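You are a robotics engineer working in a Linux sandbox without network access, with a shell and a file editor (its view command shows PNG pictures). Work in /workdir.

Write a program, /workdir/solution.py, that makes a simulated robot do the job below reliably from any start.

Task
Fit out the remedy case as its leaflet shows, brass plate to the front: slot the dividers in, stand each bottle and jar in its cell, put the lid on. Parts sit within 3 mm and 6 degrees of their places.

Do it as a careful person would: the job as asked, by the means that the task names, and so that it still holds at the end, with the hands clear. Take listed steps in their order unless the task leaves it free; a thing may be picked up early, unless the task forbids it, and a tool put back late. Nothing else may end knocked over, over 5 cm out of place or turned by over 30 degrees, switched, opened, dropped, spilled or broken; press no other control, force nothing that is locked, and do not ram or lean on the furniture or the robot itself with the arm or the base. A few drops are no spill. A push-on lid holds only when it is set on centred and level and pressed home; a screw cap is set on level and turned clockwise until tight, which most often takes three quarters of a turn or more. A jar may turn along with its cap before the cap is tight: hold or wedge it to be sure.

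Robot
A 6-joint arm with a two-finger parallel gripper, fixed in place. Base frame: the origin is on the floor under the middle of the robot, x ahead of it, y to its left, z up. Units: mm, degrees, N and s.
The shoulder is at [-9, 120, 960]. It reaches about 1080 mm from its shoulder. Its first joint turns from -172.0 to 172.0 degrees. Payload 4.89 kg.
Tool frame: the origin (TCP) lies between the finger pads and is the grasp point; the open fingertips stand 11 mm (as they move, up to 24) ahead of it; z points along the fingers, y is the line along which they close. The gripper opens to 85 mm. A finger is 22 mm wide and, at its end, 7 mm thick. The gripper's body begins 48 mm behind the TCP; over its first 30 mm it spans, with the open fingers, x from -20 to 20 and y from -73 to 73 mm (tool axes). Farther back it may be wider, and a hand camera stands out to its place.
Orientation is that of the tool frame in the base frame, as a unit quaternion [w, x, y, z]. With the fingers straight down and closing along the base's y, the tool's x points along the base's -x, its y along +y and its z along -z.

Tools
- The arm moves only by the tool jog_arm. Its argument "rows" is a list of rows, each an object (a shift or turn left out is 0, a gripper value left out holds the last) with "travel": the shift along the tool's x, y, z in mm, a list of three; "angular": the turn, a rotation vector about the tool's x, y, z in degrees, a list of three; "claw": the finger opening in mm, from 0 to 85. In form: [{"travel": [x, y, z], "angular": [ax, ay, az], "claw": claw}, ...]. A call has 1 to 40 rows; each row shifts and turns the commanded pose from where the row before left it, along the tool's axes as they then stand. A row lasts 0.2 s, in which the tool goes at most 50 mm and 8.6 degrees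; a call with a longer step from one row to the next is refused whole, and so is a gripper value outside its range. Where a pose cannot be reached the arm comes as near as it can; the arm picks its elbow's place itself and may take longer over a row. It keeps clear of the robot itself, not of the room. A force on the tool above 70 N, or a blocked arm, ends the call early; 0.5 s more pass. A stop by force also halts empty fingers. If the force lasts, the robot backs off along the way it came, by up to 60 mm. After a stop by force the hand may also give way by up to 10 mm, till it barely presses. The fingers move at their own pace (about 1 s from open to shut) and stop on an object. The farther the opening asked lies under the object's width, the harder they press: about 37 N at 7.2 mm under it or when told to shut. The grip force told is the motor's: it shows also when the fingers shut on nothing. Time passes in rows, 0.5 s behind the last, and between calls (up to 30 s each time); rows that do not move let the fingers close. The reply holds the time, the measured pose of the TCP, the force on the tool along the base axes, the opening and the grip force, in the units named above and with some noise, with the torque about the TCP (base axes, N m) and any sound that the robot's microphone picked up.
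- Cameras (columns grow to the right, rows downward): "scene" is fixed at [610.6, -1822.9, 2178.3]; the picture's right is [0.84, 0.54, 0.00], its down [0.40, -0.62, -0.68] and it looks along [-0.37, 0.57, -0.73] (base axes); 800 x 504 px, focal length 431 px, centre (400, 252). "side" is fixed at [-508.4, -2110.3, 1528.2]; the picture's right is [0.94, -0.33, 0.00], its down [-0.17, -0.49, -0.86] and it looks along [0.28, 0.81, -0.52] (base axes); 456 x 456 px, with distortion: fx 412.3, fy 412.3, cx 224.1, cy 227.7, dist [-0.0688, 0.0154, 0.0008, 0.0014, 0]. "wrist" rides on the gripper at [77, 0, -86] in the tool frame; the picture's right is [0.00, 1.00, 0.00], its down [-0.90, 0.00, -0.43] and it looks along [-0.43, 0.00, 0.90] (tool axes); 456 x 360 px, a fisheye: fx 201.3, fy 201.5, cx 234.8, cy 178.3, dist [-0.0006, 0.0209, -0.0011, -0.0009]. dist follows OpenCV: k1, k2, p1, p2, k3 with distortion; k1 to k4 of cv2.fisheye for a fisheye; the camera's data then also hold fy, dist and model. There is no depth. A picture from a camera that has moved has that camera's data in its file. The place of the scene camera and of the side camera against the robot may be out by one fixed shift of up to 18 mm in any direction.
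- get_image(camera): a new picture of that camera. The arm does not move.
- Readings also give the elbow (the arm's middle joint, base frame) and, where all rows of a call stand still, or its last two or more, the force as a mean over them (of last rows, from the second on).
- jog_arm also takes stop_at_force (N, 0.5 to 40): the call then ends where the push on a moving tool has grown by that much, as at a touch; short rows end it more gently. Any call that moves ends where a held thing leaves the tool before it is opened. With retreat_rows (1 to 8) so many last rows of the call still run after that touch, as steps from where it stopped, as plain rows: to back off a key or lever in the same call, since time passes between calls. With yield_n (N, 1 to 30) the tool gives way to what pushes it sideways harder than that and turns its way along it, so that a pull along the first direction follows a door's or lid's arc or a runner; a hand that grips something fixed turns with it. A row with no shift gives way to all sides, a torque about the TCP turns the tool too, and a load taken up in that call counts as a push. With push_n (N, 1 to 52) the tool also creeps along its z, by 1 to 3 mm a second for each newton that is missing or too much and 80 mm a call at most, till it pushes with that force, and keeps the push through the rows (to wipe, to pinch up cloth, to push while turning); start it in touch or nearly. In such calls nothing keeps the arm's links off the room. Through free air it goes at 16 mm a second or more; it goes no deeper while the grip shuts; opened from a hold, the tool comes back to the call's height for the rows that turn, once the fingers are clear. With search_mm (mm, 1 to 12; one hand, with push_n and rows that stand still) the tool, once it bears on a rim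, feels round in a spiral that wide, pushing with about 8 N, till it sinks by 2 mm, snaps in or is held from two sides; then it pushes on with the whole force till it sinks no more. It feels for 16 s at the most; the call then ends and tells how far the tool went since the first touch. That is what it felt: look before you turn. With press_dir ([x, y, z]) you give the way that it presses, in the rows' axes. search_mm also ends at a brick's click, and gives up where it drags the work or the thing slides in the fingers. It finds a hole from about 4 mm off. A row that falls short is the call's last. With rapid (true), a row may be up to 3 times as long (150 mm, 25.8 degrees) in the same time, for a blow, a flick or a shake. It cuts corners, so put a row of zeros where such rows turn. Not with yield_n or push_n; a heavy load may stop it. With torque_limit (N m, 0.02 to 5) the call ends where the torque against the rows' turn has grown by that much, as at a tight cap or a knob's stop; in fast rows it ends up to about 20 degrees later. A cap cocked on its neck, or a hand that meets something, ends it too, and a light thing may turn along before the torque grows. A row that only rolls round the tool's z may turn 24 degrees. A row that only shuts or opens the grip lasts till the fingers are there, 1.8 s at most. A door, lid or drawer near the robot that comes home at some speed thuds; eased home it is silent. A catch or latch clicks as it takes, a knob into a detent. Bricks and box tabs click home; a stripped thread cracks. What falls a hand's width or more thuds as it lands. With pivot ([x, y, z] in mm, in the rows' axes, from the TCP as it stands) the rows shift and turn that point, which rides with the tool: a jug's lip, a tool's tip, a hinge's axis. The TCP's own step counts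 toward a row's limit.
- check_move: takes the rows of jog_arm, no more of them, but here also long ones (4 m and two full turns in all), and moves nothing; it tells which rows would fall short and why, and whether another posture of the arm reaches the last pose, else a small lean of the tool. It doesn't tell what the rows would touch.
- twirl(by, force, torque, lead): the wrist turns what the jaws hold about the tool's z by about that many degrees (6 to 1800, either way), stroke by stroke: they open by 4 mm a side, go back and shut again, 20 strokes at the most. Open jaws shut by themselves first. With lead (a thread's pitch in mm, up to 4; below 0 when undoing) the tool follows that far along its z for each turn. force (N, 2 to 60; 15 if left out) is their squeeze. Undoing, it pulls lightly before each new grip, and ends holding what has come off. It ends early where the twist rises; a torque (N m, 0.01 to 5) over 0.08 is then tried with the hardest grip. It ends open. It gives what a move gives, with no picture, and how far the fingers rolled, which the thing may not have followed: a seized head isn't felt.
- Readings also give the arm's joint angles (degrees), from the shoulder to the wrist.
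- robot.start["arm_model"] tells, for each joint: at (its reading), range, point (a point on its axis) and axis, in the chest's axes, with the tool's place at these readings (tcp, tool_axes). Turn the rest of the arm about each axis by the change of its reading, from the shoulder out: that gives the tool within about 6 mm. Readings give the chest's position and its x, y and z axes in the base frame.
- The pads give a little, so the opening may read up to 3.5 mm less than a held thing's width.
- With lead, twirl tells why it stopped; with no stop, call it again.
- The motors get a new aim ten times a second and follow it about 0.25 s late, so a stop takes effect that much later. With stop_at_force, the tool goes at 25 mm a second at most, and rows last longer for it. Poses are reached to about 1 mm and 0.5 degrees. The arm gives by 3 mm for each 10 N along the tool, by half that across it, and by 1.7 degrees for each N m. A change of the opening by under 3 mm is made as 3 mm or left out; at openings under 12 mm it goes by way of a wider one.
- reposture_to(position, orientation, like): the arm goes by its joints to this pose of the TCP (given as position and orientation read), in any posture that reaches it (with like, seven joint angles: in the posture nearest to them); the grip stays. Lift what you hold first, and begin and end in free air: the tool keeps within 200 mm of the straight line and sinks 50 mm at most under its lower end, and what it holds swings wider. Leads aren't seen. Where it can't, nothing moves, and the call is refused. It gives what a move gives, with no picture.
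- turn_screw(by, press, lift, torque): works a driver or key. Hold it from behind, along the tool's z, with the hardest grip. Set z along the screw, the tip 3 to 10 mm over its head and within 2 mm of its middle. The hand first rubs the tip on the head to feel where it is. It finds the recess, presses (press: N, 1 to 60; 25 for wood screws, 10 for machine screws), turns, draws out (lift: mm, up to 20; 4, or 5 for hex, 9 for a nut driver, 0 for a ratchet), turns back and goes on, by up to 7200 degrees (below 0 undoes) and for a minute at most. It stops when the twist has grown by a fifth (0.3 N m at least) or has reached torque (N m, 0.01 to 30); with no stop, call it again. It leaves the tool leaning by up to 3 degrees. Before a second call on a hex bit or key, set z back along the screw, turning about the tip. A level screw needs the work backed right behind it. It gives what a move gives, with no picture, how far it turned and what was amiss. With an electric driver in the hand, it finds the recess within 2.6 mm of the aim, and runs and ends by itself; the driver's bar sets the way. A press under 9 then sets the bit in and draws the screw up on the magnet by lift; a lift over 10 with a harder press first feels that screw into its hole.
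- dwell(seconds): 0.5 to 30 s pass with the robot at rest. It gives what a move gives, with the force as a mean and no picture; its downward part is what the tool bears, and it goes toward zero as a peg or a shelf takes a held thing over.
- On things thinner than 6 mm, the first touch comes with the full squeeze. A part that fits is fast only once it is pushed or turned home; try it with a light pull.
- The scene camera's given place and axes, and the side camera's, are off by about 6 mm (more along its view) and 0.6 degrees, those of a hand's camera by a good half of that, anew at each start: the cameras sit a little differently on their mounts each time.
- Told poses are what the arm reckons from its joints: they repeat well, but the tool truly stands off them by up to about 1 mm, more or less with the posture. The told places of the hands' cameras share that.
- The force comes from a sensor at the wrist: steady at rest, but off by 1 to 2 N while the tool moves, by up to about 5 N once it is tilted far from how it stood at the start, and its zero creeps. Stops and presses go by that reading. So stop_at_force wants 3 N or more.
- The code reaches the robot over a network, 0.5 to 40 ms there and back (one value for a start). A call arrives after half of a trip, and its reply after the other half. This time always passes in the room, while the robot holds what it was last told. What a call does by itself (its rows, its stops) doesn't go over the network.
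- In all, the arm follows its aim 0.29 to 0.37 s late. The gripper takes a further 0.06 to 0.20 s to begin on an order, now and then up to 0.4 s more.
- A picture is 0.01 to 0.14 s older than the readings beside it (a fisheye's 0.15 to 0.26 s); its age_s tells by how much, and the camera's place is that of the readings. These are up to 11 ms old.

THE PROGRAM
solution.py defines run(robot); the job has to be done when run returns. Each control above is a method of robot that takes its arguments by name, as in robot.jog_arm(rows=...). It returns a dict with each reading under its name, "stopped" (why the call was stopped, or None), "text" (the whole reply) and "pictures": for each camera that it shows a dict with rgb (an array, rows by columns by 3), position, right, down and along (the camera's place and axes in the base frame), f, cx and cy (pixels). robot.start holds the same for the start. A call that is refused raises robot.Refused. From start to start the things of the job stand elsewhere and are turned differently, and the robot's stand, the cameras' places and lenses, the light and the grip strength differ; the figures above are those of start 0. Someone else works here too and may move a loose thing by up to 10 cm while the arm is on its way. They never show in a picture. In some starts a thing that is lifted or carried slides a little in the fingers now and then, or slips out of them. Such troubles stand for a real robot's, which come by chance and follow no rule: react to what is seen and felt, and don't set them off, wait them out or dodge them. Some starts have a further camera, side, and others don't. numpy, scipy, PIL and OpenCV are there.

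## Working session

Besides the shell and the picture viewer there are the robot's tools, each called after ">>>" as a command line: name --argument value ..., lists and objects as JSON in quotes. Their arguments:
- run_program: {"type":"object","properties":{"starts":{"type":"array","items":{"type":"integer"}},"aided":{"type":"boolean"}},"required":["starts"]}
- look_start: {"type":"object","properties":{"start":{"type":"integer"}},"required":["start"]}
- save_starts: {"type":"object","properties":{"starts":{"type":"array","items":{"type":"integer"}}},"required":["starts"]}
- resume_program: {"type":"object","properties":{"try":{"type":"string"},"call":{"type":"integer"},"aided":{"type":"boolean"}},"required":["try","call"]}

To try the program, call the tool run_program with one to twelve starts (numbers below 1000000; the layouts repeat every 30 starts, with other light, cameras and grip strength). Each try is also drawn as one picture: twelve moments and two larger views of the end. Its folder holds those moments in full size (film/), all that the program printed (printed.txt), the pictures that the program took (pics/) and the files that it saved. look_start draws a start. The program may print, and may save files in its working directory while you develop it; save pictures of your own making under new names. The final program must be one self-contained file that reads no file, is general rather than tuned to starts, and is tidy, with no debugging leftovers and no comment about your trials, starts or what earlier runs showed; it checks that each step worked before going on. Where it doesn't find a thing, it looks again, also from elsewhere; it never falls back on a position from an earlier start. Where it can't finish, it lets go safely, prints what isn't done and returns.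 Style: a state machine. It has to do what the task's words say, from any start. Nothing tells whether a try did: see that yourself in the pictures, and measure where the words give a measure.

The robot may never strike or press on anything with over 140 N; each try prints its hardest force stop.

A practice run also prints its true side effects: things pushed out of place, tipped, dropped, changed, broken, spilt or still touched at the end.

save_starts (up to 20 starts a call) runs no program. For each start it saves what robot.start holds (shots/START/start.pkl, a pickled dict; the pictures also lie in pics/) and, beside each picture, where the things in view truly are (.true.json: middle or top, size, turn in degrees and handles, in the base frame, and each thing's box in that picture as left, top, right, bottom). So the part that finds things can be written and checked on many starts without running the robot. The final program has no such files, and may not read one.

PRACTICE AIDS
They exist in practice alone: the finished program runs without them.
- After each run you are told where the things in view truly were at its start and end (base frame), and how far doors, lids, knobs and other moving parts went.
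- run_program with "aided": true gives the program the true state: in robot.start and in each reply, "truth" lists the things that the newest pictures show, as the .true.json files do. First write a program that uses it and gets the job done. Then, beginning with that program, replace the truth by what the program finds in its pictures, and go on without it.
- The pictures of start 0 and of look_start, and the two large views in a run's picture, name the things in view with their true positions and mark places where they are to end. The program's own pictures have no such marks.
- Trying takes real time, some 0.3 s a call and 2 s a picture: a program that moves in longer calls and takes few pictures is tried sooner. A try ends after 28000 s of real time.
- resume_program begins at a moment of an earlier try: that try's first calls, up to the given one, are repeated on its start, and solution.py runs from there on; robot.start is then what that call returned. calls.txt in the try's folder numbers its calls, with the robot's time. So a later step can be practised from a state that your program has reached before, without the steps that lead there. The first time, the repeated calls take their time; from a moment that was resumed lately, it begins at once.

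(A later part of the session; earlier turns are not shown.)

```bash
cd /workdir/src; cat f_stray.py
```

```text
# ------------------------------------------------------------------------------------- a part astray

STAND_OFF = 45.0     # the hand comes up to a hold along its fingers, from this far back


class Ground:
    """Heights of the mat and of all that stands on it, on a grid of 1 mm."""
    SIZE = np.array([800, 1200])

    def __init__(self, middle, blocks):
        """Each block is given by its corners, the last at the level that it sets: a later block may cut into an earlier."""
        self.middle, self.blocks = middle, blocks
        self.to_grid = frame((*self.SIZE / 2, 0)) @ inv(middle)
        heights = np.full(self.SIZE[::-1], -MAT_HEIGHT, np.float32)
        for corners in blocks:
            corners = carry(self.to_grid, corners)
            cv2.fillConvexPoly(heights, cv2.convexHull(np.rint(corners[:, :2]).astype(np.int32)), corners[-1, 2])
        self.least, self.most = cv2.erode(heights, None, iterations=2), cv2.dilate(heights, None, iterations=2)

    @classmethod
    def round_case(cls, case, dividers, others):
        """The mat, the leaflet behind it, the case, the racks, their slots and grooves, and the other parts."""
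        blocks = [block(case @ frame((425 + rise, -115, rise + 40)), (200, 305), 0) for rise in range(0, 200, 25)]
        blocks += [block(raised(case, start), half, end - start) for half, start, end in
                   ((MAT_HALF, -MAT_HEIGHT, 0), (CASE_HALF, 0, CASE_SHOULDER), ((45, 105), CASE_SHOULDER, CASE_LIP),
                    ((41, 101), CASE_LIP, 51), ((38, 98), 51, CASE_FLOOR))]
        blocks += [block(rack.pose, rack.half, rack.height) for rack in {part.rack for part in dividers}]
        for part in dividers:
            depth, half = part.rack.height - origin(part.slot)[2], (part.half_length + 1, PLATE_HALF_THICK)
            blocks += [block(raised(part.rack.pose @ part.slot, depth), half, -depth), block(case @ part.goal, half, 0)]
        return cls(case, blocks).with_parts(others)

    def with_parts(self, parts):
        blocks = [carry(part.pose, corners) for part in parts for corners in part.blocks()]
        blocks = [np.vstack([corners, corners[corners[:, 2].argmax()]]) for corners in blocks]
        return Ground(self.middle, self.blocks + sorted(blocks, key=lambda corners: corners[-1, 2]))

    def edges(self):
        """The edges of the blocks that are boxes."""
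        boxes = [corners for corners in self.blocks if len(corners) < 10 and np.ptp(corners[:, 2]) > 1]
        return joined([line(box[i], box[i + step], Z, int(norm(box[i] - box[i + step])))
                       for box, i, step in product(boxes, range(8), (1, 2, 4)) if not i & step])

    def clearance(self, points, at_best=False):
        """How far the lowest of the points is over the ground, at worst or at best."""
        local = carry(self.to_grid, points)
        column, row = np.moveaxis(np.clip(np.rint(local[..., :2]), 0, self.SIZE - 1).astype(int), -1, 0)
        return (local[..., 2] - (self.least if at_best else self.most)[row, column]).min(-1)


def change_map(before, after, level):
    """Where two pictures from the same place differ, from 0 to 1."""
    ground = np.mgrid[-150:151:50, -200:201:50, 0:1].reshape(3, -1).T + np.r_[origin(after.pose)[:2], level]
    warp, _ = cv2.findHomography(before.project(ground), after.project(ground))
    aligned = cv2.warpPerspective(before.rgb, warp, after.rgb.shape[1::-1], borderMode=cv2.BORDER_REPLICATE)
    shift, _ = cv2.phaseCorrelate(*(np.log(rgb[20:200, 100:360, 2]) for rgb in (aligned, after.rgb)),
                                  cv2.createHanningWindow((260, 180), cv2.CV_32F))
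    if 1.0 < norm(shift) < 30.0:    # the mat has slid on the table
        aligned = ndimage.shift(aligned, (shift[1], shift[0], 0), order=1, mode='nearest')
    old, new = (cv2.GaussianBlur(np.log(rgb), (0, 0), 1.0) for rgb in (aligned, after.rgb))
    new -= np.median((new - old)[60:240, 100:360], axis=(0, 1))
    slack = 0.4 * (cv2.dilate(old, None) - cv2.erode(old, None))
    change = np.maximum(abs(new - old) - slack, 0).max(-1)
    return change ** 2 / (change ** 2 + (2 * FAINT_EDGE) ** 2)


def trace(view, poses, edges):
    """For each pose, the pixels that edges fall on and which of twelve directions they run in."""
    pixels = view.project(carry_all(poses, edges.points))
    along = view.project(carry_all(poses, edges.points + edges.along)) - pixels
    return pixels, np.rint(np.arctan2(along[..., 1], along[..., 0]) * 12 / np.pi).astype(int) % 12


def edge_maps(view, blurs, known):
    """For each blur and direction, how much an edge stands out at each pixel. The known edges count for less."""
    down, right = np.gradient(cv2.GaussianBlur(np.log(view.rgb), (0, 0), 0.7), axis=(0, 1))
    strength = np.float32([edge_strength(np.cos(angle) * down - np.sin(angle) * right, None)
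                           for angle in np.arange(12) * np.pi / 12])
    strength = np.maximum(strength - 1.5 * np.roll(strength, 6, axis=0), 0)
    pixels, direction = trace(view, np.eye(4)[None], known)
    shown, taken = view.shows(pixels), np.zeros_like(strength)
    taken[(direction[shown], *np.rint(pixels[shown]).astype(int).T[::-1])] = 1
    strength *= (1 - 0.35 * ndimage.maximum_filter(taken, (3, 5, 5), mode='wrap')) / (strength + 0.7 * FAINT_EDGE)

    def blurred(width):
        return ndimage.gaussian_filter(strength, (0, width, width))
    return {blur: blurred(blur) - 0.6 * blurred(blur + 3) for blur in blurs}


def carry_all(poses, points):
    return points @ poses[:, :3, :3].transpose(0, 2, 1) + poses[:, None, :3, 3]


def read_off(view, image, pixels, *layer):
    """Values of a map that was made from a view; 0 where the view shows nothing."""
    shown = view.shows(pixels)
    column, row = np.moveaxis(np.rint(pixels * shown[..., None]).astype(int), -1, 0)
    return shown * image[(*layer, row, column)]


def toward(view, poses, middle):
    """For each pose of a part, the direction from its middle to the camera, in its own axes."""
    eye = carry_all(inv(poses), origin(view.pose)[None])[:, 0] - middle
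    return eye / norm(eye, axis=1, keepdims=True)


class Hunt:
    """Finds a part that may lie anywhere and anyhow: tries many poses, and improves on the best ones."""
    COARSE, MEDIUM, FINE = BLURS = (2.5, 1.2, 0.6)
    ATTITUDES: tuple    # for each way to lie: how widely yaw, pitch and roll are spread, and the roll in the middle
    PLACES: int         # how many places are looked at from close by, at most
    LEAST: float        # score that counts as a find
    SURE: float         # score at which no other place is looked at

    def __init__(self, part, others, ground, views, likely):
        self.part, self.ground, self.likely = part, ground, likely
        self.others = np.vstack([carry(other.pose, other.core) for other in others] + [np.zeros(3)])
        self.random = np.random.default_rng(part.hunts)
        self.pictures, self.wide_count = [(view, self.maps(view)) for view in views], len(views)
        spots = carry(ground.middle, lattice((-210, -500, -10), (230, 500, 110), 5.0))
        spots = spots[self.in_range(spots) & (ground.clearance(spots[:, None], at_best=True) > part.half.min() - 3)]
        self.poses = self.guesses(spots[np.argsort(-self.promise(spots))[:2500]])

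    def in_range(self, points):
        return np.ones(len(points), bool)

    def maps(self, view):
        return edge_maps(view, self.BLURS, self.ground.edges())

    def guesses(self, spots):
        """Good poses near the likely ones and, in each attitude, on the ground at the spots."""
        scatter = [nudge(step) for step in self.random.normal(0, (6, 2, 4, 6, 5, 1), (1000, 6))]
        groups = [pose @ scatter for pose in self.likely]
        for spread, roll in self.ATTITUDES:
            angles = self.random.normal((heading(self.likely[0]), 0, roll), spread, (5000, 3))
            angles[::2, 0] += 180
            poses = np.tile(np.eye(4), (len(angles), 1, 1))
            poses[:, :3, :3] = Rotation.from_euler('ZYX', angles, degrees=True).as_matrix()
            poses[:, :3, 3] = self.random.choice(spots, len(poses))
            poses = poses @ frame(-self.part.middle)
            skins = carry_all(poses, self.part.skin)
            poses[:, 2, 3] -= np.clip(0, self.ground.clearance(skins), self.ground.clearance(skins, at_best=True)) - 1
            groups.append(poses)
        poses = np.vstack([self.climb(poses, (120, 5.0, 4, self.COARSE), (30, 3.0, 8, self.COARSE),
                                      (10, 2.0, 10, self.MEDIUM)) for poses in groups])
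        return self.best(np.vstack([poses, poses @ frame(2 * self.part.middle, roll=180)]), self.MEDIUM)

    def places(self):
        """The likeliest places, to be looked at from close by."""
        places, middles = [], carry_all(self.poses, self.part.middle[None])[:, 0]
        for place in middles[self.in_range(middles)]:
            if all(norm(place - other) > 70 for other in places):
                places.append(place)
        return places[:self.PLACES]

    def refine(self, place, views):
        """With views of a place from close by: the best score, and its pose."""
        self.pictures[self.wide_count:] = [(view, self.maps(view)) for view in views]
        close = norm(carry_all(self.poses, self.part.middle[None])[:, 0] - place, axis=1) < 70
        poses = np.vstack([self.poses[close], self.guesses(self.random.normal(place, 30, (2500, 3)))])
        poses = self.climb(poses, (60, 2.0, 12, self.MEDIUM), (16, 1.0, 20, self.FINE), (4, 0.4, 20, self.FINE))
        return self.score(poses, self.FINE)[0], poses[0]

    def best_guess(self):
        """The likeliest pose without a closer look, or None."""
        return self.part.bedded(self.poses[0], self.ground) if self.score(self.poses[:1], self.MEDIUM) > self.LEAST else None

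    def best(self, poses, blur):
        """The poses from the best to the worst, without those that are much like a better one."""
        poses = poses[np.argsort(-self.score(poses, blur))]
        marks = carry_all(poses, self.part.landmarks).reshape(len(poses), -1)
        return poses[np.sort(np.unique(marks // (4 * blur), axis=0, return_index=True)[1])]

    def climb(self, poses, *stages):
        """In each stage, keep so many poses and try steps of such a size on them. Gives the best pose first."""
        middle, half = self.part.middle, self.part.half
        for keep, size, rounds, blur in stages:
            poses = self.best(poses, blur)[:keep]
            for _ in range(rounds):
                steps = self.random.normal(0, size, (6 * len(poses), 6)) * self.random.integers(0, 2, (6 * len(poses), 6))
                steps[::6] = 0
                turns = Rotation.from_rotvec(steps[:, 3:] / np.maximum(np.roll(half, 1), np.roll(half, 2)))
                pivots = middle + self.random.uniform(-1, 1, (len(steps), 3)) * half
                tries = np.tile(np.eye(4), (len(steps), 1, 1))
                tries[:, :3, :3], tries[:, :3, 3] = turns.as_matrix(), steps[:, :3] + pivots - turns.apply(pivots)
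                tries = np.repeat(poses, 6, axis=0) @ tries
                scores = self.score(tries, blur).reshape(-1, 6)
                poses = tries[scores.argmax(1) + 6 * np.arange(len(poses))][np.argsort(-scores.max(1))]
        return poses

    def score(self, poses, blur):
        """It lies steadily, in range, not inside another part, and not as it was hunted down in vain."""
        middles = carry_all(poses, self.part.middle[None])
        overlap = np.maximum(1 - norm(middles - self.others, axis=2).min(1) / (16.5 + self.part.half.min()), 0)
        too_far = ~self.in_range(middles[:, 0])
        tried = sum(self.like(poses, pose) for pose in self.part.tried)
        return self.steadiness(poses) + self.likeliness(poses) - 0.6 * overlap - too_far - 0.06 * tried

    def like(self, poses, pose):
        """How much each of the poses is like the one, from 0 to 1."""
        middle, axis = self.part.middle, self.part.axis
        close = norm(carry_all(poses, middle[None])[:, 0] - carry(pose, middle), axis=1) < 12
        return close * (poses[:, :3, :3] @ axis @ (pose[:3, :3] @ axis)) ** 8

    def steadiness(self, poses):
        """It neither sinks into the ground nor floats, and it is borne on all sides of its middle."""
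        points = carry_all(poses, self.part.skin)
        gaps = self.ground.clearance(points[:, :, None])
        sunk, aloft = -self.ground.clearance(points, at_best=True) - 1.0, np.maximum(gaps.min(1) - 2.5, 0)
        outward = (points - carry_all(poses, self.part.middle[None])) @ circle(0, 1, 8).outward.T
        borne = (outward - 5 * np.maximum(gaps - aloft[:, None] - 3.5, 0)[..., None]).max(1).min(1)
        return -0.01 * (np.maximum(sunk, 0) + aloft + np.clip(-borne - 3, 0, 10))


class VesselHunt(Hunt):
    """A bottle or jar shows by its colour and its edges."""
    ATTITUDES = (((180, 2, 2), 0), ((180, 0, 2), 90), ((180, 0, 25), 90), ((180, 0, 180), 0))
    PLACES, LEAST, SURE = 3, 0.33, 0.5

    def __init__(self, part, others, ground, views):
        self.edges, self.patches = part.shape.side_edges(), part.shape.patches()
        super().__init__(part, others, ground, views, [ground.middle @ part.goal])
        self.wide_count = 0

    def in_range(self, points):
        """Not on the leaflet, which has pictures of it."""
        return np.all(carry(inv(self.ground.middle), points)[:, ::2] < (215, 125), axis=1)

    def maps(self, view):
        """Beside the edges, where the vessel's colour stands out in the picture, and where it is darker than round about."""
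        miss, trust = hue_miss(view.rgb, self.part.colours[0])
        grey = np.log(view.rgb.mean(-1))
        contrast = np.mean(np.log(view.rgb / (cv2.medianBlur(np.uint8(view.rgb - DARK), 71) + DARK)) ** 2, axis=-1)
        shades = np.float32([(1 + trust) / 2 * np.exp(-(miss / 0.17) ** 2) * contrast / (contrast + 0.015),
                             np.clip(ndimage.grey_closing(grey, 19) - grey, 0, 0.8)])
        return {blur: (edges, ndimage.gaussian_filter(shades, (0, blur + 0.5, blur + 0.5)))
                for blur, edges in super().maps(view).items()}

    def promise(self, spots):
        total, seen = 0.0, 0.0
        for view, maps in self.pictures:
            marks, pixels = np.tensordot((2.0, self.part.colours[0] == WHITE), maps[self.FINE][1], 1), view.project(spots)
            total += read_off(view, cv2.GaussianBlur(marks, (0, 0), 5) - cv2.GaussianBlur(marks, (0, 0), 15), pixels)
            seen += view.shows(pixels)
        return total / np.maximum(seen, 2) - (self.ground.clearance(spots[:, None]) > 45)

    def score(self, poses, blur):
        """Its edges and patches are turned toward each camera. Views from nearby count for more."""
        points, facing, signs = self.patches
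        total, seen, most = 0.0, 0.0, 0.0
        for view, maps in self.pictures:
            eye = toward(view, poses, self.part.middle)
            turn = np.tile(np.eye(4), (len(poses), 1, 1))
            turn[:, :3, :3] = Rotation.from_rotvec(np.arctan2(eye[:, 1:2], eye[:, :1]) * Z).as_matrix()
            shown, eye = poses @ turn, np.einsum('nij,ni->nj', turn[:, :3, :3], eye)
            edge_map, shades = maps[blur]
            edges = read_off(view, edge_map, *trace(view, shown, self.edges)) * np.clip(2 * eye @ self.edges.outward.T, 0, 1)
            pixels = view.project(carry_all(shown, points))
            shading = sum(sign * read_off(view, shade, pixels) for sign, shade in zip(signs.T, shades))
            nearness = np.minimum(260 / norm(poses[:, :3, 3] - origin(view.pose), axis=1), 1) ** 3
            total += nearness * (edges.mean(1) + np.mean(shading * np.clip(2 * eye @ facing.T - 0.4, 0, 1), 1))
            seen, most = seen + nearness * view.shows(pixels).mean(1), most + nearness
        return super().score(poses, blur) + total / np.maximum(seen, 0.7 * most)

    def likeliness(self, poses):
        """Less of it shows when it stands upright, and still less in a cell."""
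        cells = carry(self.ground.middle, [(*cell, CASE_FLOOR + 3) for _, cell, _ in PLAN])
        in_cell = norm(poses[:, None, :3, 3] - cells, axis=2).min(1) < 8
        return np.clip(40 * poses[:, 2, 2] - 39, 0, 1) * (0.07 + 0.17 * in_cell)


class DividerHunt(Hunt):
    """A divider is pale and thin. It shows by its edges, and by what has changed since it was picked up."""
    ATTITUDES = (((6, 12, 4), 0), ((180, 3, 2), 0), ((180, 180, 5), 0), ((180, 180, 180), 0), ((180, 1, 1), 90),
                 ((6, 6, 90), 90))
    PLACES, LEAST, SURE = 2, 0.15, 0.45

    def __init__(self, part, others, ground, views, before):
        self.slot, left = part.rack.pose @ part.slot, part.left_at
        self.left_at = [] if left is None else [left @ frame(roll=roll) for roll in (0, 90, -90) if left[2, 2] > 0.9 or not roll]
        sides = plate_sides(part.half_length, part.notches, part.notch_span)
        self.edges = joined(sides)
        self.on_side = np.repeat(np.eye(len(sides)), [len(side.points) for side in sides], axis=0)
        self.changes, vacated = [], []
        for old, new in zip(before, views):
            change = change_map(old, new, origin(ground.middle)[2] + 25)
            pixels = new.project(carry(self.slot, lattice((-part.half[0] - 3, -4, 8), (part.half[0] + 3, 4, 42), 3.0)))
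            vacated.extend(read_off(new, change, pixels)[new.shows(pixels)])
            cv2.fillConvexPoly(change, cv2.convexHull(np.rint(pixels).astype(np.int32)), 0.5)
            self.changes.append((new, {blur: cv2.GaussianBlur(change - 0.5, (0, 0), blur) for blur in self.BLURS}))
        self.slot_odds = np.clip(0.62 - np.mean(vacated), 0.04, 0.3)
        super().__init__(part, others, ground, views, [self.slot, part.pose, *self.left_at[1:]])

    def in_range(self, points):
        """It is looked for near its last known place, till that has failed twice."""
        return (norm((points - carry(self.part.pose, PLATE_MIDDLE))[:, :2], axis=1) < 140) | (len(self.part.tried) >= 2)

    def promise(self, spots):
        change = sum(read_off(view, cv2.GaussianBlur(maps[self.FINE] + 0.4, (0, 0), 5), view.project(spots))
                     for view, maps in self.changes)
        return change - 9 * np.any(abs(carry(inv(self.ground.middle), spots)[:, :2] - (40, 120)) > (190, 280), axis=1)

    def score(self, poses, blur):
        return super().score(poses, blur) + self.change_score(poses, blur) + self.edge_score(poses, blur)

    def likeliness(self, poses):
        """It tends to be in its slot, or where it was set down or fell over from there. It is seldom upside down."""
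        corners = carry_all(inv(self.slot) @ poses, self.part.corners)
        over_slot = np.all(abs(corners[..., :2]) < (self.part.half_length + 20, 9), axis=(1, 2))
        in_slot = self.slot_odds * over_slot * np.clip(1 - corners[..., 2].min(1) / 20, 0, 1)
        as_left = sum(self.like(poses, pose) * (poses[:, :3, 0] @ pose[:3, 0]) ** 8 for pose in self.left_at)
        return in_slot + 0.2 * as_left + 0.1 * np.minimum(poses[:, 2, 2], 0)

    def change_score(self, poses, blur):
        """How well it covers what has changed."""
        change, seen = 0.0, 0.0
        for view, maps in self.changes:
            pixels = view.project(carry_all(poses, self.part.face))
            change += (abs(toward(view, poses, PLATE_MIDDLE)[:, 1]) + 0.3) * read_off(view, maps[blur], pixels).mean(1)
            seen += view.shows(pixels).mean(1)
        return 0.35 * change / np.maximum(seen, 2)

    def edge_score(self, poses, blur):
        """How well all edges fit, with more weight on the two sides that fit worst."""
        edges, fits, weights, seen = self.edges, 0.0, 0.0, 0.0
        for view, maps in self.pictures:
            pixels, direction = trace(view, poses, edges)
            eye, shown = toward(view, poses, PLATE_MIDDLE), view.shows(pixels)
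            in_sight = np.where(eye[:, 1:2] * edges.points[:, 1] > 0, 1, np.clip(1.3 * eye @ edges.outward.T, 0, 1))
            weight = shown * in_sight * (1.0001 - (eye @ edges.along.T) ** 2) ** 0.25 * 2 / len(edges.points)
            fits += weight * read_off(view, maps[blur], pixels, direction) @ self.on_side
            weights, seen = weights + weight @ self.on_side, seen + shown.mean(1)
        worst = np.sort(fits / (weights + 0.02), axis=1)[:, :2]
        return np.sum(fits - 0.055 * weights, axis=1) / np.maximum(seen, len(self.pictures) - 2) + worst.sum(1) / 3


@dataclass
class Hold:
    """A way to hold a part: by its faces, pinched between two opposite edges or ends, or with the fingertips alone."""
    tool: np.ndarray     # in the part's frame
    width: float
    opening: float
    cost: float
    bite: float = -1.0   # how far the fingertips go on once they have come down on something

    @property
    def by_faces(self):
        return 0 < self.width < PLATE_HEIGHT

    def fits(self, ground, pose, back=0.0):
        """Whether the hand has room, open and shut. In a pinch the fingertips may come down to the ground."""
        tool = pose @ self.tool @ frame(-(back or (0.0 if self.by_faces else 6.0)) * Z)
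        openings = (self.opening,) if back else (self.opening, self.width + 2)
        return all(ground.clearance(carry(tool, hand_shape(opening))) > 2.5 for opening in openings)

    def before(self, pose):
        return pose @ self.tool @ frame(-STAND_OFF * Z)


def face_holds(half_length):
    for tilt, share, z, opening in product(range(-180, 180, 15), (0, -0.35, 0.35, -0.7, 0.7, -0.9, 0.9), (4, 12, 28, 36),
                                           (20.0, 12.0)):
        inset = min((1 - abs(share)) * half_length, z, PLATE_HEIGHT - z)
        cost = abs(share) + (12 - inset) / 8 + (20 - opening) / 4
        yield Hold(hand((share * half_length, 0, z), 0, tilt) @ frame(-12 * Z), 3.2, opening, cost)


def pinches(square, width, opening, tilts, skews, cost):
    """Pinches like a square one: with the hand tilted, with one finger deeper, or with the corners of the fingertips."""
    for tilt, skew, corner in product(tilts, skews, (0, -9, 9)):
        deeper = 1.5 + abs(np.radians(skew)) * width / 2
        tool = square @ frame(pitch=-tilt, roll=skew) @ frame((corner, 0, deeper - tip(opening)))
        yield Hold(tool, width, opening, cost + abs(skew) / 3 + abs(corner) / 9 + abs(np.sin(np.radians(2 * tilt))))


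@cache
def plate_holds(half_length):
    holds, middle = list(face_holds(half_length)), PLATE_HEIGHT / 2
    for share in (0, -0.25, 0.25, -0.5, 0.5, -0.85, 0.85):
        if 2 * half_length < WIDEST:
            holds += pinches(hand((0, 0, middle * (1 + share)), 90), 2 * half_length, WIDEST, range(-180, 180, 15),
                             (0, -10, 10), 2 + 3 * share ** 2)
        for face, yaw, opening in product((-90, 90), (0, 180), (52.0, 46.0)):
            holds += pinches(frame((share * half_length, 0, middle), roll=face) @ hand((0, 0, 0), yaw), PLATE_HEIGHT, opening,
                             (0, -20, 20), range(-20, 21, 5), 3 * share ** 2 + (52 - opening) / 6)
    room = (half_length + 1.0, 4.0, middle + 1.0)
    return [hold for hold in holds
            if not np.all(abs(carry(hold.tool, hand_shape(hold.opening)) - middle * Z) < room, axis=1).any()]


@cache
def vessel_holds(shape):
    """Round its body or its stopper, with the fingertips more or less far past its axis, or between its two ends."""
    holds = []
    places = [(z, shape.radius, abs(z - 36) / 20) for z in (10, 24, 36, shape.shoulder - 4)]
    for (z, radius, cost), tilt, yaw, past, spare in product(places + [(shape.height - 6, shape.stopper_radius, 2.0)],
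                                                             range(-180, 180, 15), (0, -15, 15), (10, 5, 0), (18, 8)):
        if past + 11 * abs(np.cos(np.radians(tilt))) > 4 and (z < shape.neck or abs(tilt) <= 90):
            holds.append(Hold(hand(z * Z, yaw, tilt) @ frame((past - tip(2 * radius)) * Z), 2 * radius, 2 * radius + spare,
                              cost + abs(yaw) / 8 + (10 - past) ** 2 / 40 + (18 - spare) / 5))
    for yaw, tilt in product((-90, 90), (0, -20, 20)):
        tool = frame(shape.height / 2 * Z, pitch=90) @ hand((0, 0, 0), yaw, tilt) @ frame((1 - tip(WIDEST)) * Z)
        holds.append(Hold(tool, shape.height, WIDEST, 6.0))
    return holds


def plan_move(arm, ground, part, holds, stances, either_way=True):
    """A hold that takes the part from where it lies to one of the stances, which differ only in place and yaw.

    Half a turn makes no difference to the part, so it may count as lying either way round.
    Gives its pose as counted, the hold and the stance; or None.
    """
    with_part = ground.with_parts([part])
    options = []
    for pose, hold in product((part.pose, part.pose @ frame(yaw=180))[:1 + either_way], holds):
        leans = np.array([lean(pose @ hold.tool), lean(stances[0] @ hold.tool)])
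        if leans.max() < 68:
            options.append((hold.cost + np.sum((leans / 30) ** 2) + (twist(pose @ hold.tool) / 100) ** 2, pose, hold))
    refused = set()

    def reaches(tool, *way):
        attitude = np.rint(10 * tool[:3, :3]).astype(int).tobytes(), tuple(origin(tool) // 150)
        if attitude not in refused and not arm.route(*way):
            refused.add(attitude)
        return attitude not in refused

    for _, pose, hold in sorted(options, key=first):
        if not (hold.fits(ground, pose) and hold.fits(ground, pose, 20.0) and hold.fits(with_part, pose, STAND_OFF)):
            continue
        tool = pose @ hold.tool
        fetch = [hold.before(pose), hold.before(pose), tool @ frame(8 * Z), leant(tool, 1.1), raised(tool, HEADROOM + 20)]
        for stance in sorted(stances, key=lambda stance: twist(stance @ hold.tool)):
            goal = stance @ hold.tool
            back = leant(hold.before(stance), 1.1)
            if (hold.fits(ground, stance) and reaches(tool, *fetch)
                    and reaches(goal, *fetch, raised(goal, HEADROOM + 20), goal, back, raised(back, HEADROOM))):
                return pose, hold, stance
    return None


def pushes(half_length, under):
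    """Holds with the shut fingers on the ground beside an edge, given a level frame on the ground under the middle."""
    for side, yaw, slope, roll in product(range(0, 360, 90), range(0, 360, 90), (0, 20), (0, -20, 20)):
        tool = frame(pitch=slope, roll=roll) @ hand((0, 0, 0), yaw)
        tips = carry(tool, block(frame(TIP * Z), (11, 7), 0))
        lowest = tips[tips[:, 2] < tips[:, 2].min() + 1]
        back = lowest[:, 0].max() + 4.0 + (PLATE_HEIGHT / 2 if side % 180 else half_length)
        at = -np.array([back, lowest[:, 1].mean(), lowest[0, 2]])
        yield Hold(under @ frame(yaw=side) @ frame(at) @ tool, 0.0, 0.0, abs(roll) / 10)


def presses(level):
    """Holds with both fingertips on the upper face, given a level frame in the middle."""
    for yaw, tilt, opening in product(range(0, 360, 30), (0, 20, -20), (36.0, 16.0, 0.0)):
        if opening * abs(np.cos(np.radians(yaw))) < 20:
            tool = level @ hand(PLATE_HALF_THICK * Z, yaw, tilt) @ frame(-tip(opening) * Z)
            yield Hold(tool, 0.0, opening, (abs(tilt) - opening) / 10, bite=2.0)


def plan_slide(arm, ground, divider):
    """Like plan_move, for sliding a lying divider to a nearby place where it can be pinched.

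    It is pushed by an edge or, where there is no room beside it, drawn along under the fingertips.
    """
    pose, half_length = divider.pose, divider.half_length
    centre = carry(pose, PLATE_MIDDLE)
    level = inv(pose) @ frame(centre, np.degrees(np.arctan2(pose[1, 0], pose[0, 0])))
    under = level @ frame((carry(pose, divider.corners)[:, 2].min() - centre[2]) * Z)
    grips = [hold for hold in plate_holds(half_length) if not hold.by_faces and lean(pose @ hold.tool) < 45]
    face = lattice((-half_length, 0, 0), (half_length, 0, PLATE_HEIGHT), 5.0)

    def slid(step, share):
        x, y, yaw = np.multiply(step, share)
        return frame(centre + ground.middle[:3, :3] @ (x, y, 0), yaw) @ frame(-centre) @ pose

    def room(pose):
        return ground.clearance(carry(pose, face), at_best=True)

    def goals(yaws):
        for step in sorted(product(range(-96, 97, 16), range(-64, 65, 16), yaws), key=norm)[1:]:
            way = [slid(step, share) for share in np.linspace(0, 1 + 10 / norm(step), 6)]
            if min(map(room, way)) > min(room(pose), 0) - 0.5 and any(hold.fits(ground, slid(step, 1)) for hold in grips):
                yield way[-1]

    def leads_to(goal, hold):
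        wanted, pushed = carry(goal, PLATE_MIDDLE) - centre, centre - carry(pose @ hold.tool, TIP * Z)
        return hold.bite > 0 or wanted @ pushed > 0.85 * norm(wanted) * norm(pushed)

    for holds, yaws in ((list(pushes(half_length, under)), [0]), (list(presses(level)), range(-30, 31, 10))):
        for goal in islice(goals(yaws), 8):
            plan = plan_move(arm, ground, divider, [hold for hold in holds if leads_to(goal, hold)], [goal], either_way=False)
            if plan:
                return plan
    return None
```

```bash
cd /workdir/src; cat g_job.py; cat t_wb1.py
```

```text
# -------------------------------------------------------------------------------------- state machine

WORK_AREA = frame((700, 100, 750))      # about the middle of the table's part that the arm reaches
MOST_SETBACKS, MOST_HUNTS = 10, 16      # for one part


class Job:
    """Each state is a method that does one step, checks it and gives the next state."""

    def __init__(self, robot):
        self.arm = Arm(robot)
        self.parts = all_parts()
        self.part = self.parts[0]
        self.case = None
        self.rim = None
        self.before = []        # views of the ground from before a divider was picked up
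        self.grip = None        # pose of the tool in the part's frame
        self.held = None        # pose of the held part in the tool frame
        self.bend = 0.0         # how far the way up from the grip bends toward the robot
        self.misses = 0         # how often the held part has not gone in
        self.seat_gap = 0.0     # how far above its seat the part was let go

    def run(self):
        state = self.find_case
        while state:
            try:
                state = state()
            except (Trouble, self.arm.robot.Refused) as trouble:
                state = self.after_trouble(state, trouble)

    def after_trouble(self, state, trouble):
        print(f'{self.part.name}: {trouble}')
        self.part.setbacks += 1
        if state == self.give_up:
            return self.report
        if isinstance(trouble, Dropped):
            self.hold(None)
        if self.part.setbacks > MOST_SETBACKS:
            return self.give_up
        if self.rim is None:
            return self.find_case
        if state == self.survey and self.part.setbacks < 4:
            return self.survey
        if self.held is not None:
            return self.put_down
        if isinstance(self.part, Divider):
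            return self.start_over
        return {Dropped: self.search, Missing: self.search, Stuck: self.take_out}.get(type(trouble), self.start_over)

    # ---- the case

    def find_case(self):
        """Find the case by its dots, and look at them from six sides to learn how the camera sits on the hand."""
        arm = self.arm
        for x, y in ((0, 0), (0, 300), (0, -300), (-200, 0)):
            view = arm.look(carry(WORK_AREA, (x - 80, y, 0)), 470.0, 0.0, opening=85.0)
            guess, match = find_dots(view, WORK_AREA @ frame((x, y, 0)), (300, 480))
            if match > 0.6:
                break
        else:
            raise Missing('the case is not to be seen')
        views, poses = [], []
        for distance, yaw, tilt, roll in ((260, 0, 0, 0), (220, 0, -18, 0), (200, 0, 18, 0), (205, 90, 0, 0),
                                          (230, 0, 0, 20), (205, -90, 0, 0)):
            arm.table = origin(guess)[2] + (0 if poses else 10)
            view = arm.look(carry(guess, CASE_FLOOR * Z), distance, heading(guess) + yaw, tilt, roll)
            pose, _ = find_dots(view, guess, (40, 40))
            correction, share = fit([view], pose, lambda eye: DOTS, None, (4, 4, 12, 0, 0, 4))
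            if share > 0.55:
                views.append(view)
                poses.append(pose @ correction)
                guess = poses[0]
        if len(views) < 5 or max(gap(pose, guess) for pose in poses) > 20:
            raise Missing('the dots in the case are not clear')
        self.case, arm.correction = calibrate(views, poses)
        arm.table = origin(self.case)[2]
        self.rim = Rim(self.views_of_case(CASE_SHOULDER, 185.0), self.case)
        return self.survey

    def views_of_case(self, height, distance):
        return [self.arm.look(carry(self.case, (-5, y, height)), distance, heading(self.case)) for y in (70, -70)]

    def watch_case(self):
        """Measure the case, which is loose, from above both ends. Gives the two views."""
        for _ in range(4):
            views = self.views_of_case(CASE_SHOULDER, 185.0)
            correction, share = fit(views, self.case, CASE_OUTLINE, BRIGHTER, (6, 6, 0, 0, 0, 3))
            match, pose = max((self.rim.find(views, guess) for guess in (self.case, self.case @ correction)), key=first)
            if match < 0.55 and share < 0.45:
                share, pose = find_box(self.views_of_case(0.0, 380.0), CASE_HALF, CASE_SHOULDER, BRIGHTER, self.case,
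                                       (110, 110), range(-45, 46, 3))
                self.case = pose if share > 0.3 else self.case
                continue
            before, self.case = self.case, pose if match >= 0.55 else self.case @ correction
            if gap(before, self.case) < 4.0:
                return views
        raise Trouble('the case is not to be seen')

    def in_case(self, pose):
        return np.all(abs(origin(inv(self.case) @ pose)[:2]) < CASE_HALF)

    # ---- finding a part

    def survey(self):
        """Look over all the parts."""
        self.survey_lid(wide=False)
        self.survey_vessels()
        self.survey_racks(wide=False)
        return self.next_part

    def next_part(self):
        waiting = [part for part in self.parts if not part.done]
        if not waiting:
            return self.report
        self.part, self.before = waiting[0], []
        return self.search if self.part.pose is None else self.look_at_part()

    def start_over(self):
        """Free the hand and look again where the part was."""
        self.arm.grip(max(self.arm.opening, self.part.width + 8))
        self.arm.rise()
        in_doubt = self.part.pose is None or self.part.setbacks % 3 == 0 and not self.before
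        return self.search if in_doubt else self.look_at_part()

    def look_at_part(self):
        """The state that looks at this kind of part, once its place is roughly known."""
        if isinstance(self.part, Divider):
            return self.hunt if self.before else self.record
        return self.hunt if isinstance(self.part, Vessel) and not is_upright(self.part.pose) else self.locate

    def search(self):
        """Look over the part's usual place, and more widely if it is not there."""
        part = self.part
        self.arm.rise()
        part.pose = None
        if isinstance(part, Vessel):
            self.survey_vessels()
            return self.hunt if part.pose is None or part.setbacks % 3 == 2 else self.locate
        for wide in (False, True):
            (self.survey_lid if isinstance(part, Lid) else self.survey_racks)(wide)
            if part.pose is not None:
                return self.look_at_part()
        raise Missing('it is not to be seen')

    def views_round(self, x, y, height):
        """Three views of a place beside the case, from other spots after each setback."""
        turn = frame((min(x, 20), y, 0), yaw=20 * self.part.setbacks)
        return [self.arm.look(carry(self.case @ turn, spot), height, heading(self.case))
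                for spot in ((-35, -70, 0), (40, 0, 0), (-35, 70, 0))]

    def survey_racks(self, wide):
        dividers = [part for part in self.parts if isinstance(part, Divider) and not part.done]
        for rack in dict.fromkeys(part.rack for part in dividers):
            rack.pose = self.find_rack(rack, wide)
        for part in dividers:
            part.pose = None if part.rack.pose is None else part.rack.pose @ part.slot

    def find_rack(self, rack, wide):
        around = self.case @ frame(rack.usual)
        views = [self.arm.look(carry(around, (x, y, 0)), 360.0 if wide else 250.0, heading(self.case) + yaw)
                 for x, y, yaw in ((0, -60, -90), (-30, 0, 0 if rack.usual[0] < 80 else -90), (0, 60, -90))]
        share, pose = find_box(views, rack.half, rack.height, BLUER, around, (130, 130) if wide else (25, 25),
                               range(-45, 46, 3) if wide else range(-9, 10, 3))
        return pose if share > 0.3 else None

    def survey_vessels(self):
        """Find all bottles and jars that stand beside the case, and tell them apart by their colours."""
        waiting = [part for part in self.parts if isinstance(part, Vessel) and not part.done]
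        found = []
        for x, y in ((-60, -255), (-70, 260)):
            views = self.views_round(x, y, 310.0)
            for guess, _ in scan(views, circle(79.5 * Z, 10.2, 24), None, self.case @ frame((x, y, 0)), (135, 170),
                                 cell=1.5, count=16):
                correction, share = max((fit(views, guess, shape.outline, None, (5, 5, 0, 0, 0, 0))
                                         for shape in (BOTTLE, JAR)), key=lambda each: each[1])
                colours = vessel_colours(views, guess @ correction)
                costs = [colour_miss(colours, part.colours) + 0.5 * max(0.0, 0.55 - share) for part in waiting]
                if not self.in_case(guess):
                    found.append((np.array(costs), guess @ correction))
        distinct = []
        for costs, pose in sorted(found, key=lambda each: each[0].min()):
            if all(gap(pose, other) > 25 for _, other in distinct):
                distinct.append((costs, pose))
        costs = np.minimum([costs for costs, _ in distinct], 0.2)
        for place, number in zip(*linear_sum_assignment(costs)):
            waiting[number].pose = distinct[place][1] if costs[place, number] < 0.2 else None

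    def survey_lid(self, wide):
        lid = self.parts[-1]
        for x, y in [(90, -255)] + wide * [(-80, -255), (60, -420), (-130, 0), (-80, 260)]:
            lid.pose = find_lid(self.views_round(x, y, 340.0), self.case @ frame((x, y, 0)), (120, 120))
            if lid.pose is not None:
                break

    def locate(self):
        """Measure a loose part from close by, go over it, and make sure that it is still there."""
        views = [self.part.look(self.arm)]
        self.measure(views)
        self.go_over()
        views.append(self.arm.picture())
        self.measure(views[1:])
        self.measure(views)
        return self.pick

    def record(self):
        """Picture the ground between the case and the racks, so that a divider that falls there shows as a change."""
        self.before = [self.arm.look(carry(self.case, (x, y, 0)), 300.0, heading(self.case), tilt, opening=20.0)
                       for x, y, tilt in ((-20, -60, -10), (-30, 40, 12), (15, 150, -10), (30, 260, 12))]
        return self.approach

    def approach(self):
        self.go_over()
        return self.pick

    def go_over(self):
        """Choose a grip that is in reach, and go over it."""
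        arm, part = self.arm, self.part
        others = [other.pose for other in self.parts
                  if isinstance(other, Vessel) and other is not part and other.pose is not None]
        for part.pose, self.grip in part.grips(others):
            way = self.way_to(part.pose @ self.grip)
            if way:
                break
        else:
            raise OutOfReach('it is out of reach')
        arm.move(*way, opening=part.approach_opening)
        if arm.move(self.over(part.pose @ self.grip), step=5.0, touch=6.0, rest=1):
            raise Missing('something is in the way over it')

    def measure(self, views):
        pose = self.part.measure(views)
        if pose is None:
            raise Missing('it is not where it was')
        self.part.pose = pose

    def over(self, tool):
        """A gripping pose, raised till the fingertips are over the part."""
        return raised(tool, self.part.top(self.part.pose)[2] + 10 - carry(tool, HAND_CORNERS)[:, 2].min())

    def lift(self, tool):
        """The way up from a gripping pose. At the edge of the reach, it bends toward the robot once the part is free."""
        top = raised(tool, self.arm.table + HEADROOM - origin(self.part.pose)[2])
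        return raised(tool, 30.0), drawn_back(top, self.bend)

    def way_to(self, tool):
        """A way to the place over a gripping pose, if that and the lift from it are in reach with a little to spare."""
        farther = drawn_back(tool, -3.0)
        for self.bend in (0.0, 15.0)[:1 + isinstance(self.part, Divider)]:
            way = self.arm.route(self.over(tool), farther, *self.lift(farther))
            if way:
                return way
        return None

    # ---- moving a part

    def hold(self, held):
        """Note how the part sits in the hand, or that it has left it."""
        if held is None and self.held is not None:
            self.part.pose = self.arm.pose @ self.held
        self.held, self.part.left_at, self.arm.headroom = held, None, HEADROOM
        self.arm.load = np.zeros((0, 3)) if held is None else carry(held, self.part.corners)

    def shut_fingers(self, width, opening):
        """Shut the fingers toward an opening, on something of this width."""
        arm = self.arm
        before = arm.opening
        arm.grip(opening)
        found = arm.opening
        if not width - 2.0 - 0.03 * width < found < width + 2.0:
            arm.grip(before)
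            raise Missing(f'the fingers shut to {found:.0f} mm')

    def pick(self):
        arm, part = self.arm, self.part
        tool = part.pose @ self.grip
        arm.move(self.over(tool))
        if arm.move(tool, step=5.0, touch=6.0):
            raise Trouble('the fingers met something on the way down')
        arm.settle(tool)
        free_force = arm.force
        self.shut_fingers(part.width, part.shut)
        self.hold(inv(self.grip))
        arm.ease(free_force)
        part.home, self.misses = arm.aim @ self.held, 0
        if isinstance(part, Divider):
            part.home = self.case @ frame((*FREE_SPOTS[0], 0), heading(part.goal))
        out, top = self.lift(arm.aim)
        arm.move(out, step=7.5)
        arm.move(top, step=15.0)
        return self.insert

    def seat(self):
        """Where the held part belongs. A vessel is round: it goes in with the hand square to the case."""
        seat = self.case @ self.part.goal
        if isinstance(self.part, Vessel):
            seat = seat @ frame(yaw=-heading(self.grip))
        return seat

    def insert(self):
        """Carry the part over its seat, see how it sits in the fingers, and lower it till it bears."""
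        arm, part = self.arm, self.part
        arm.travel(part.show_pose(self.seat()) @ inv(self.held), step=30.0, rest=1)
        if arm.opening < part.width - 2.0:
            raise Dropped('the fingers are empty')
        held = self.held @ part.measure_held(arm.picture(), arm.pose @ self.held)
        shift = ((0, 0), *part.second_tries)[self.misses]
        seat = self.seat() @ frame((*shift, 0))
        arm.travel(seat @ inv(held), step=20.0)
        seat = part.enter(arm, seat, held)
        if seat is not None and arm.move(raised(seat, -12.0) @ inv(held), step=2.5, touch=part.seating_force):
            self.seat_gap = origin(arm.pose @ held)[2] - origin(seat)[2]
            if self.seat_gap < part.well_in:
                return self.release
        return self.draw_out

    def draw_out(self):
        """The part did not go in: lift it, make sure of the case and of the grip, and try again."""
        arm, part = self.arm, self.part
        print(f'{part.name}: it did not go in')
        arm.move(raised(arm.aim, 20.0), step=4.0)
        arm.rise()
        self.misses += 1
        if self.misses > len(part.second_tries):
            raise Trouble('it does not go in')
        if not isinstance(part, Lid):
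            self.watch_case()
        return self.regrip if isinstance(part, Divider) else self.insert

    def set_down(self):
        """Lower the held part at its place beside the case, till it bears."""
        arm, tool = self.arm, self.part.home @ inv(self.held)
        arm.rise()
        arm.travel(tool, step=30.0, turn=6.0)
        if not arm.move(raised(tool, 15.0), step=5.0, touch=5.0):
            arm.move(raised(tool, -12.0), step=2.0, touch=4.0)

    def regrip(self):
        """Stand a divider on the mat between loose fingers, where it settles level, and take hold of it squarely."""
        arm, part = self.arm, self.part
        self.set_down()
        arm.grip(part.width + 6)
        self.hold(None)
        self.grip = part.deep_grip(*part.grip_choices[0][:2])
        arm.move(part.home @ self.grip, step=2.5, turn=4.0, touch=6.0, rest=1)
        self.shut_fingers(part.width, part.shut)
        self.hold(inv(self.grip))
        arm.rise()
        return self.insert

    def put_down(self):
        """Set the held part down beside the case and let go of it."""
        arm, part = self.arm, self.part
        self.set_down()
        arm.grip(arm.opening + 10)
        self.hold(None)
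        part.left_at = part.pose = part.bedded(part.pose, self.ground())
        arm.keep_over(carry(part.pose, part.corners))
        arm.move(arm.aim @ frame(-STAND_OFF * Z), step=5.0)
        arm.rise()
        return self.look_at_part()

    def release(self):
        arm, part = self.arm, self.part
        arm.grip(part.width + 8)
        self.hold(None)
        arm.keep_over(carry(part.pose, part.corners))
        arm.rise()
        return self.verify

    def verify(self):
        """See that the part sits in its place."""
        arm, part = self.arm, self.part
        if isinstance(part, Lid):
            views = self.views_of_case(CASE_SHOULDER + LID_TOP, 200.0)
        else:
            views = self.watch_case()
        part.pose = self.case @ part.goal
        part.done = abs(self.seat_gap) < 3.0 and part.seen_seated(views, part.pose)
        return self.next_part if part.done else self.press

    def press(self):
        """Where it is in doubt whether the part is home, press on it lightly and feel how high it stands."""
        arm, part = self.arm, self.part
        heights = []
        for point in part.press_points():
            tool = part.pose @ hand(point, -90 * isinstance(part, Lid)) @ frame(-TIP * Z)
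            arm.travel(tool, opening=0.0)
            if not arm.move(raised(tool, -8.0), step=2.5, touch=7.0):
                raise Missing('it is not in its place')
            heights.append(origin(arm.pose)[2] - origin(tool)[2])
            arm.rise()
        part.done = max(heights) < 2.5
        if part.done:
            return self.next_part
        part.pose = raised(part.pose, np.mean(heights))
        raise Stuck('it stands too high')

    def take_out(self):
        """Take a part that has stuck out of the case again."""
        self.arm.travel(self.part.pose @ self.grip, opening=self.part.approach_opening)
        return self.pick

    # ---- a part astray

    def others(self, kind=Part):
        return [part for part in self.parts if isinstance(part, kind) and part is not self.part and part.pose is not None]

    def measure_ground(self):
        """If the case has moved, the mat may have slid with all that stands on it."""
        case = self.case
        self.watch_case()
        if norm(difference(case, self.case) * (1, 1, 1, 0, 0, 4)) > 1.5:
            for rack in {part.rack for part in self.parts if isinstance(part, Divider)}:
                pose = self.find_rack(rack, wide=False)
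                rack.pose = rack.pose if pose is None else pose
            for part in self.others():
                if part.done or isinstance(part, Divider):
                    part.pose = self.case @ part.goal if part.done else part.rack.pose @ part.slot
        return self.ground()

    def ground(self):
        dividers = [part for part in self.parts if isinstance(part, Divider) and part.rack.pose is not None]
        return Ground.round_case(self.case, dividers, self.others())

    def start_hunt(self, ground):
        """Picture the ground again where a divider may have fallen, or the whole mat for a vessel, which rolls."""
        arm, part, views = self.arm, self.part, []
        if isinstance(part, Vessel):
            standing = self.others(Vessel)
            views = [arm.look(carry(self.case, (x, y * np.sign(x), 0)), 330.0, heading(self.case), opening=40.0)
                     for x, y in product((50, -110), range(400, -401, -200))]
            for other in self.parts:
                if isinstance(other, Vessel) and other is not part and other.pose is None:    # it may have been toppled
                    other.pose = VesselHunt(other, self.others(Vessel), ground, views).best_guess()
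            return VesselHunt(part, standing, ground, views)
        for view in self.before:
            arm.travel(view.tool, opening=20.0, rest=1)
            views.append(arm.picture())
        return DividerHunt(part, self.others(Divider), ground, views, self.before)

    def hunt(self):
        """Find the part, and see from four sides how it lies."""
        arm, part = self.arm, self.part
        part.hunts += 1
        if part.hunts > MOST_HUNTS:
            return self.give_up
        ground = self.measure_ground()
        hunt = self.start_hunt(ground)
        found, yaw = [(hunt.LEAST, None)], heading(self.case) + (0, 30, -30, 0)[len(part.tried) % 4]
        for place in hunt.places():
            if max(found, key=first)[0] < hunt.SURE:
                with suppress(OutOfReach):
                    found.append(hunt.refine(place, [arm.look(place, 215.0, yaw, tilt, roll)
                                                     for tilt, roll in ((24, 0), (0, 24), (-16, 0), (0, -24))]))
        pose = max(found, key=first)[1]
        part.tried.append(np.eye(4) if pose is None else pose)
        if pose is None:
            raise Missing('it is not to be seen')
        part.pose = part.bedded(pose, ground)
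        arm.keep_over(carry(part.pose, part.corners))
        if isinstance(part, Divider) or not is_upright(part.pose):
            return self.fetch
        if gap(part.pose, self.case @ part.goal) < 8.0:
            self.seat_gap = 0.0
            return self.verify
        return self.approach if self.in_case(part.pose) else self.locate

    def come_up(self, hold, short):
        """Go to a hold on the part, to so far short of it."""
        arm, pose = self.arm, self.part.pose
        tool = pose @ hold.tool @ frame(-short * Z)
        arm.travel(hold.before(pose), opening=hold.opening)
        if arm.move(hold.before(pose), step=5.0, touch=6.0) or arm.move(tool, step=2.5, touch=5.0):
            tool = arm.aim @ frame(-3.0 * Z)
            if norm(difference(tool, pose @ hold.tool)[:3]) > 13.0:
                raise Trouble('the fingers met something on the way to it')
            arm.move(tool)
        arm.settle(tool)

    def fetch(self):
        """Take hold of the part so that it can be set down upright, or else in a way that is easier to go on from."""
        arm, part, ground = self.arm, self.part, self.ground()
        for stances in part.stances():
            plan = plan_move(arm, ground, part, part.holds(), [self.case @ stance for stance in stances])
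            if plan:
                break
        else:
            return self.slide if isinstance(part, Divider) else self.postpone
        part.pose, hold, part.home = plan
        self.come_up(hold, 0.0 if hold.by_faces else 7.0)
        if not hold.by_faces and arm.move(part.pose @ hold.tool @ frame(6.0 * Z), step=0.6, touch=4.0, rest=2):
            arm.move(arm.aim @ frame(hold.bite * Z))
        self.shut_fingers(hold.width, max(hold.width - 9.0, 0.0))
        self.hold(inv(arm.pose) @ part.pose)
        part.tried, self.misses = [], 0
        arm.move(raised(arm.aim, 30.0), step=5.0)
        stays_upright = hold.by_faces and min(part.pose[2, 2], part.home[2, 2]) > 0.9
        return self.regrip if isinstance(part, Divider) and stays_upright else self.put_down

    def postpone(self):
        """There is no room to take hold of the vessel: put the other vessels in first."""
        if all(part.done or part is self.part for part in self.parts[:-1]) or self.in_case(self.part.pose @ frame(self.part.middle)):
            raise Missing('the fingers cannot get at it')
        self.parts.remove(self.part)
        self.parts.insert(-1, self.part)
        return self.next_part

    def slide(self):
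        """There is no room to take hold of the divider: slide it to where there is."""
        arm, part = self.arm, self.part
        plan = plan_slide(arm, self.ground(), part)
        if plan is None:
            raise Trouble('the fingers cannot get at it')
        part.pose, hold, goal = plan
        self.come_up(hold, 9.0)
        if not arm.move(part.pose @ hold.tool @ frame(12.0 * Z), step=1.0, touch=4.0, rest=2):
            raise Missing('there is nothing under the fingers')
        arm.move(arm.aim @ frame(hold.bite * Z), rest=2)
        arm.move(goal @ inv(part.pose) @ arm.aim, step=2.0, turn=2.0, touch=12.0)
        arm.move(arm.aim @ frame(-10.0 * Z))
        arm.rise()
        part.pose, part.tried = goal, part.tried[:-1]
        return self.hunt

    # ---- the end

    def give_up(self):
        if self.held is not None:
            self.put_down()
        self.arm.rise()
        return self.report

    def report(self):
        waiting = [part.name for part in self.parts if not part.done]
        print('Not done: ' + ', '.join(waiting) if waiting else 'The case is fitted out and its lid is on.')


def run(robot):
    Job(robot).run()
exec(open('lib.py').read())
R=[]
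for f in sorted(glob.glob('/workdir/dev/sv_*.pkl')):
    d=pickle.load(open(f,'rb')); L=d['L']; case=d['case']
    if len(L)!=24: continue
    cal=[V(e,d['fix']) for e in L[1:7]]
    dots=np.median([hue(v.colours(case,[(*c,CASE_FLOOR) for _,c,_ in PLAN])) for v in cal],0)
    mat=np.vstack([v.colours(case,[(x,y,0) for x in (-130,-100,100,130) for y in (-80,-40,0,40,80)]) for v in cal[:1]+cal[3:4]+cal[5:]]); 
    tops=[]
    for name,c,col in PLAN:
        t=[t for k,t in d['T'].items() if name.split()[0] in k][0]; P=frame((*t['centre'][:2],case[2,3]))
        vs=[V(e) for e in (L[12:15] if (inv(case)@P)[1,3]<0 else L[15:18])]; cs=vessel_colours(vs,P)
        tops.append([np.median(hue(c),0) if len(c) and np.median(c.max(1))<250 else [np.nan]*2 for c in cs])
    R.append((f,dots,np.median(hue(mat),0),np.array(tops),np.median(mat.max(1))))
pickle.dump(R,open('/workdir/dev/wb.pkl','wb'))
D=np.array([r[1] for r in R]); M=np.array([r[2] for r in R]); T=np.array([r[3] for r in R])
nom=hue(np.array([c for *_,c in PLAN])+DARK)
print(len(R)); print('nominal',nom.T); print('dots mean',D.mean(0).T); print('tops mean',np.nanmean(T[:,:,0],0).T); print('tops sd',np.nanstd(T[:,:,0],0).T)
for name,c in (('dots mean',(D-nom).mean(1)),('dots median',np.median(D-D.mean(0),1)),('mat',M),('white dot',D[:,4])):
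    print(name,c.mean(0),c.std(0),[np.nanmean(np.nanstd(T[:,:,k]-c[:,None],0),0) for k in range(3)])
print('own dot',np.nanmean(np.nanstd(T[:,:,0]-D,0),0), 'none',[np.nanmean(np.nanstd(T[:,:,k],0),0) for k in range(3)])
for r in R:
    if '_19' in r[0] or '157' in r[0]: print(r[0],(r[1]-nom).mean(0),r[2],np.nanmean(r[3][:,0]-nom,0),r[4])
```

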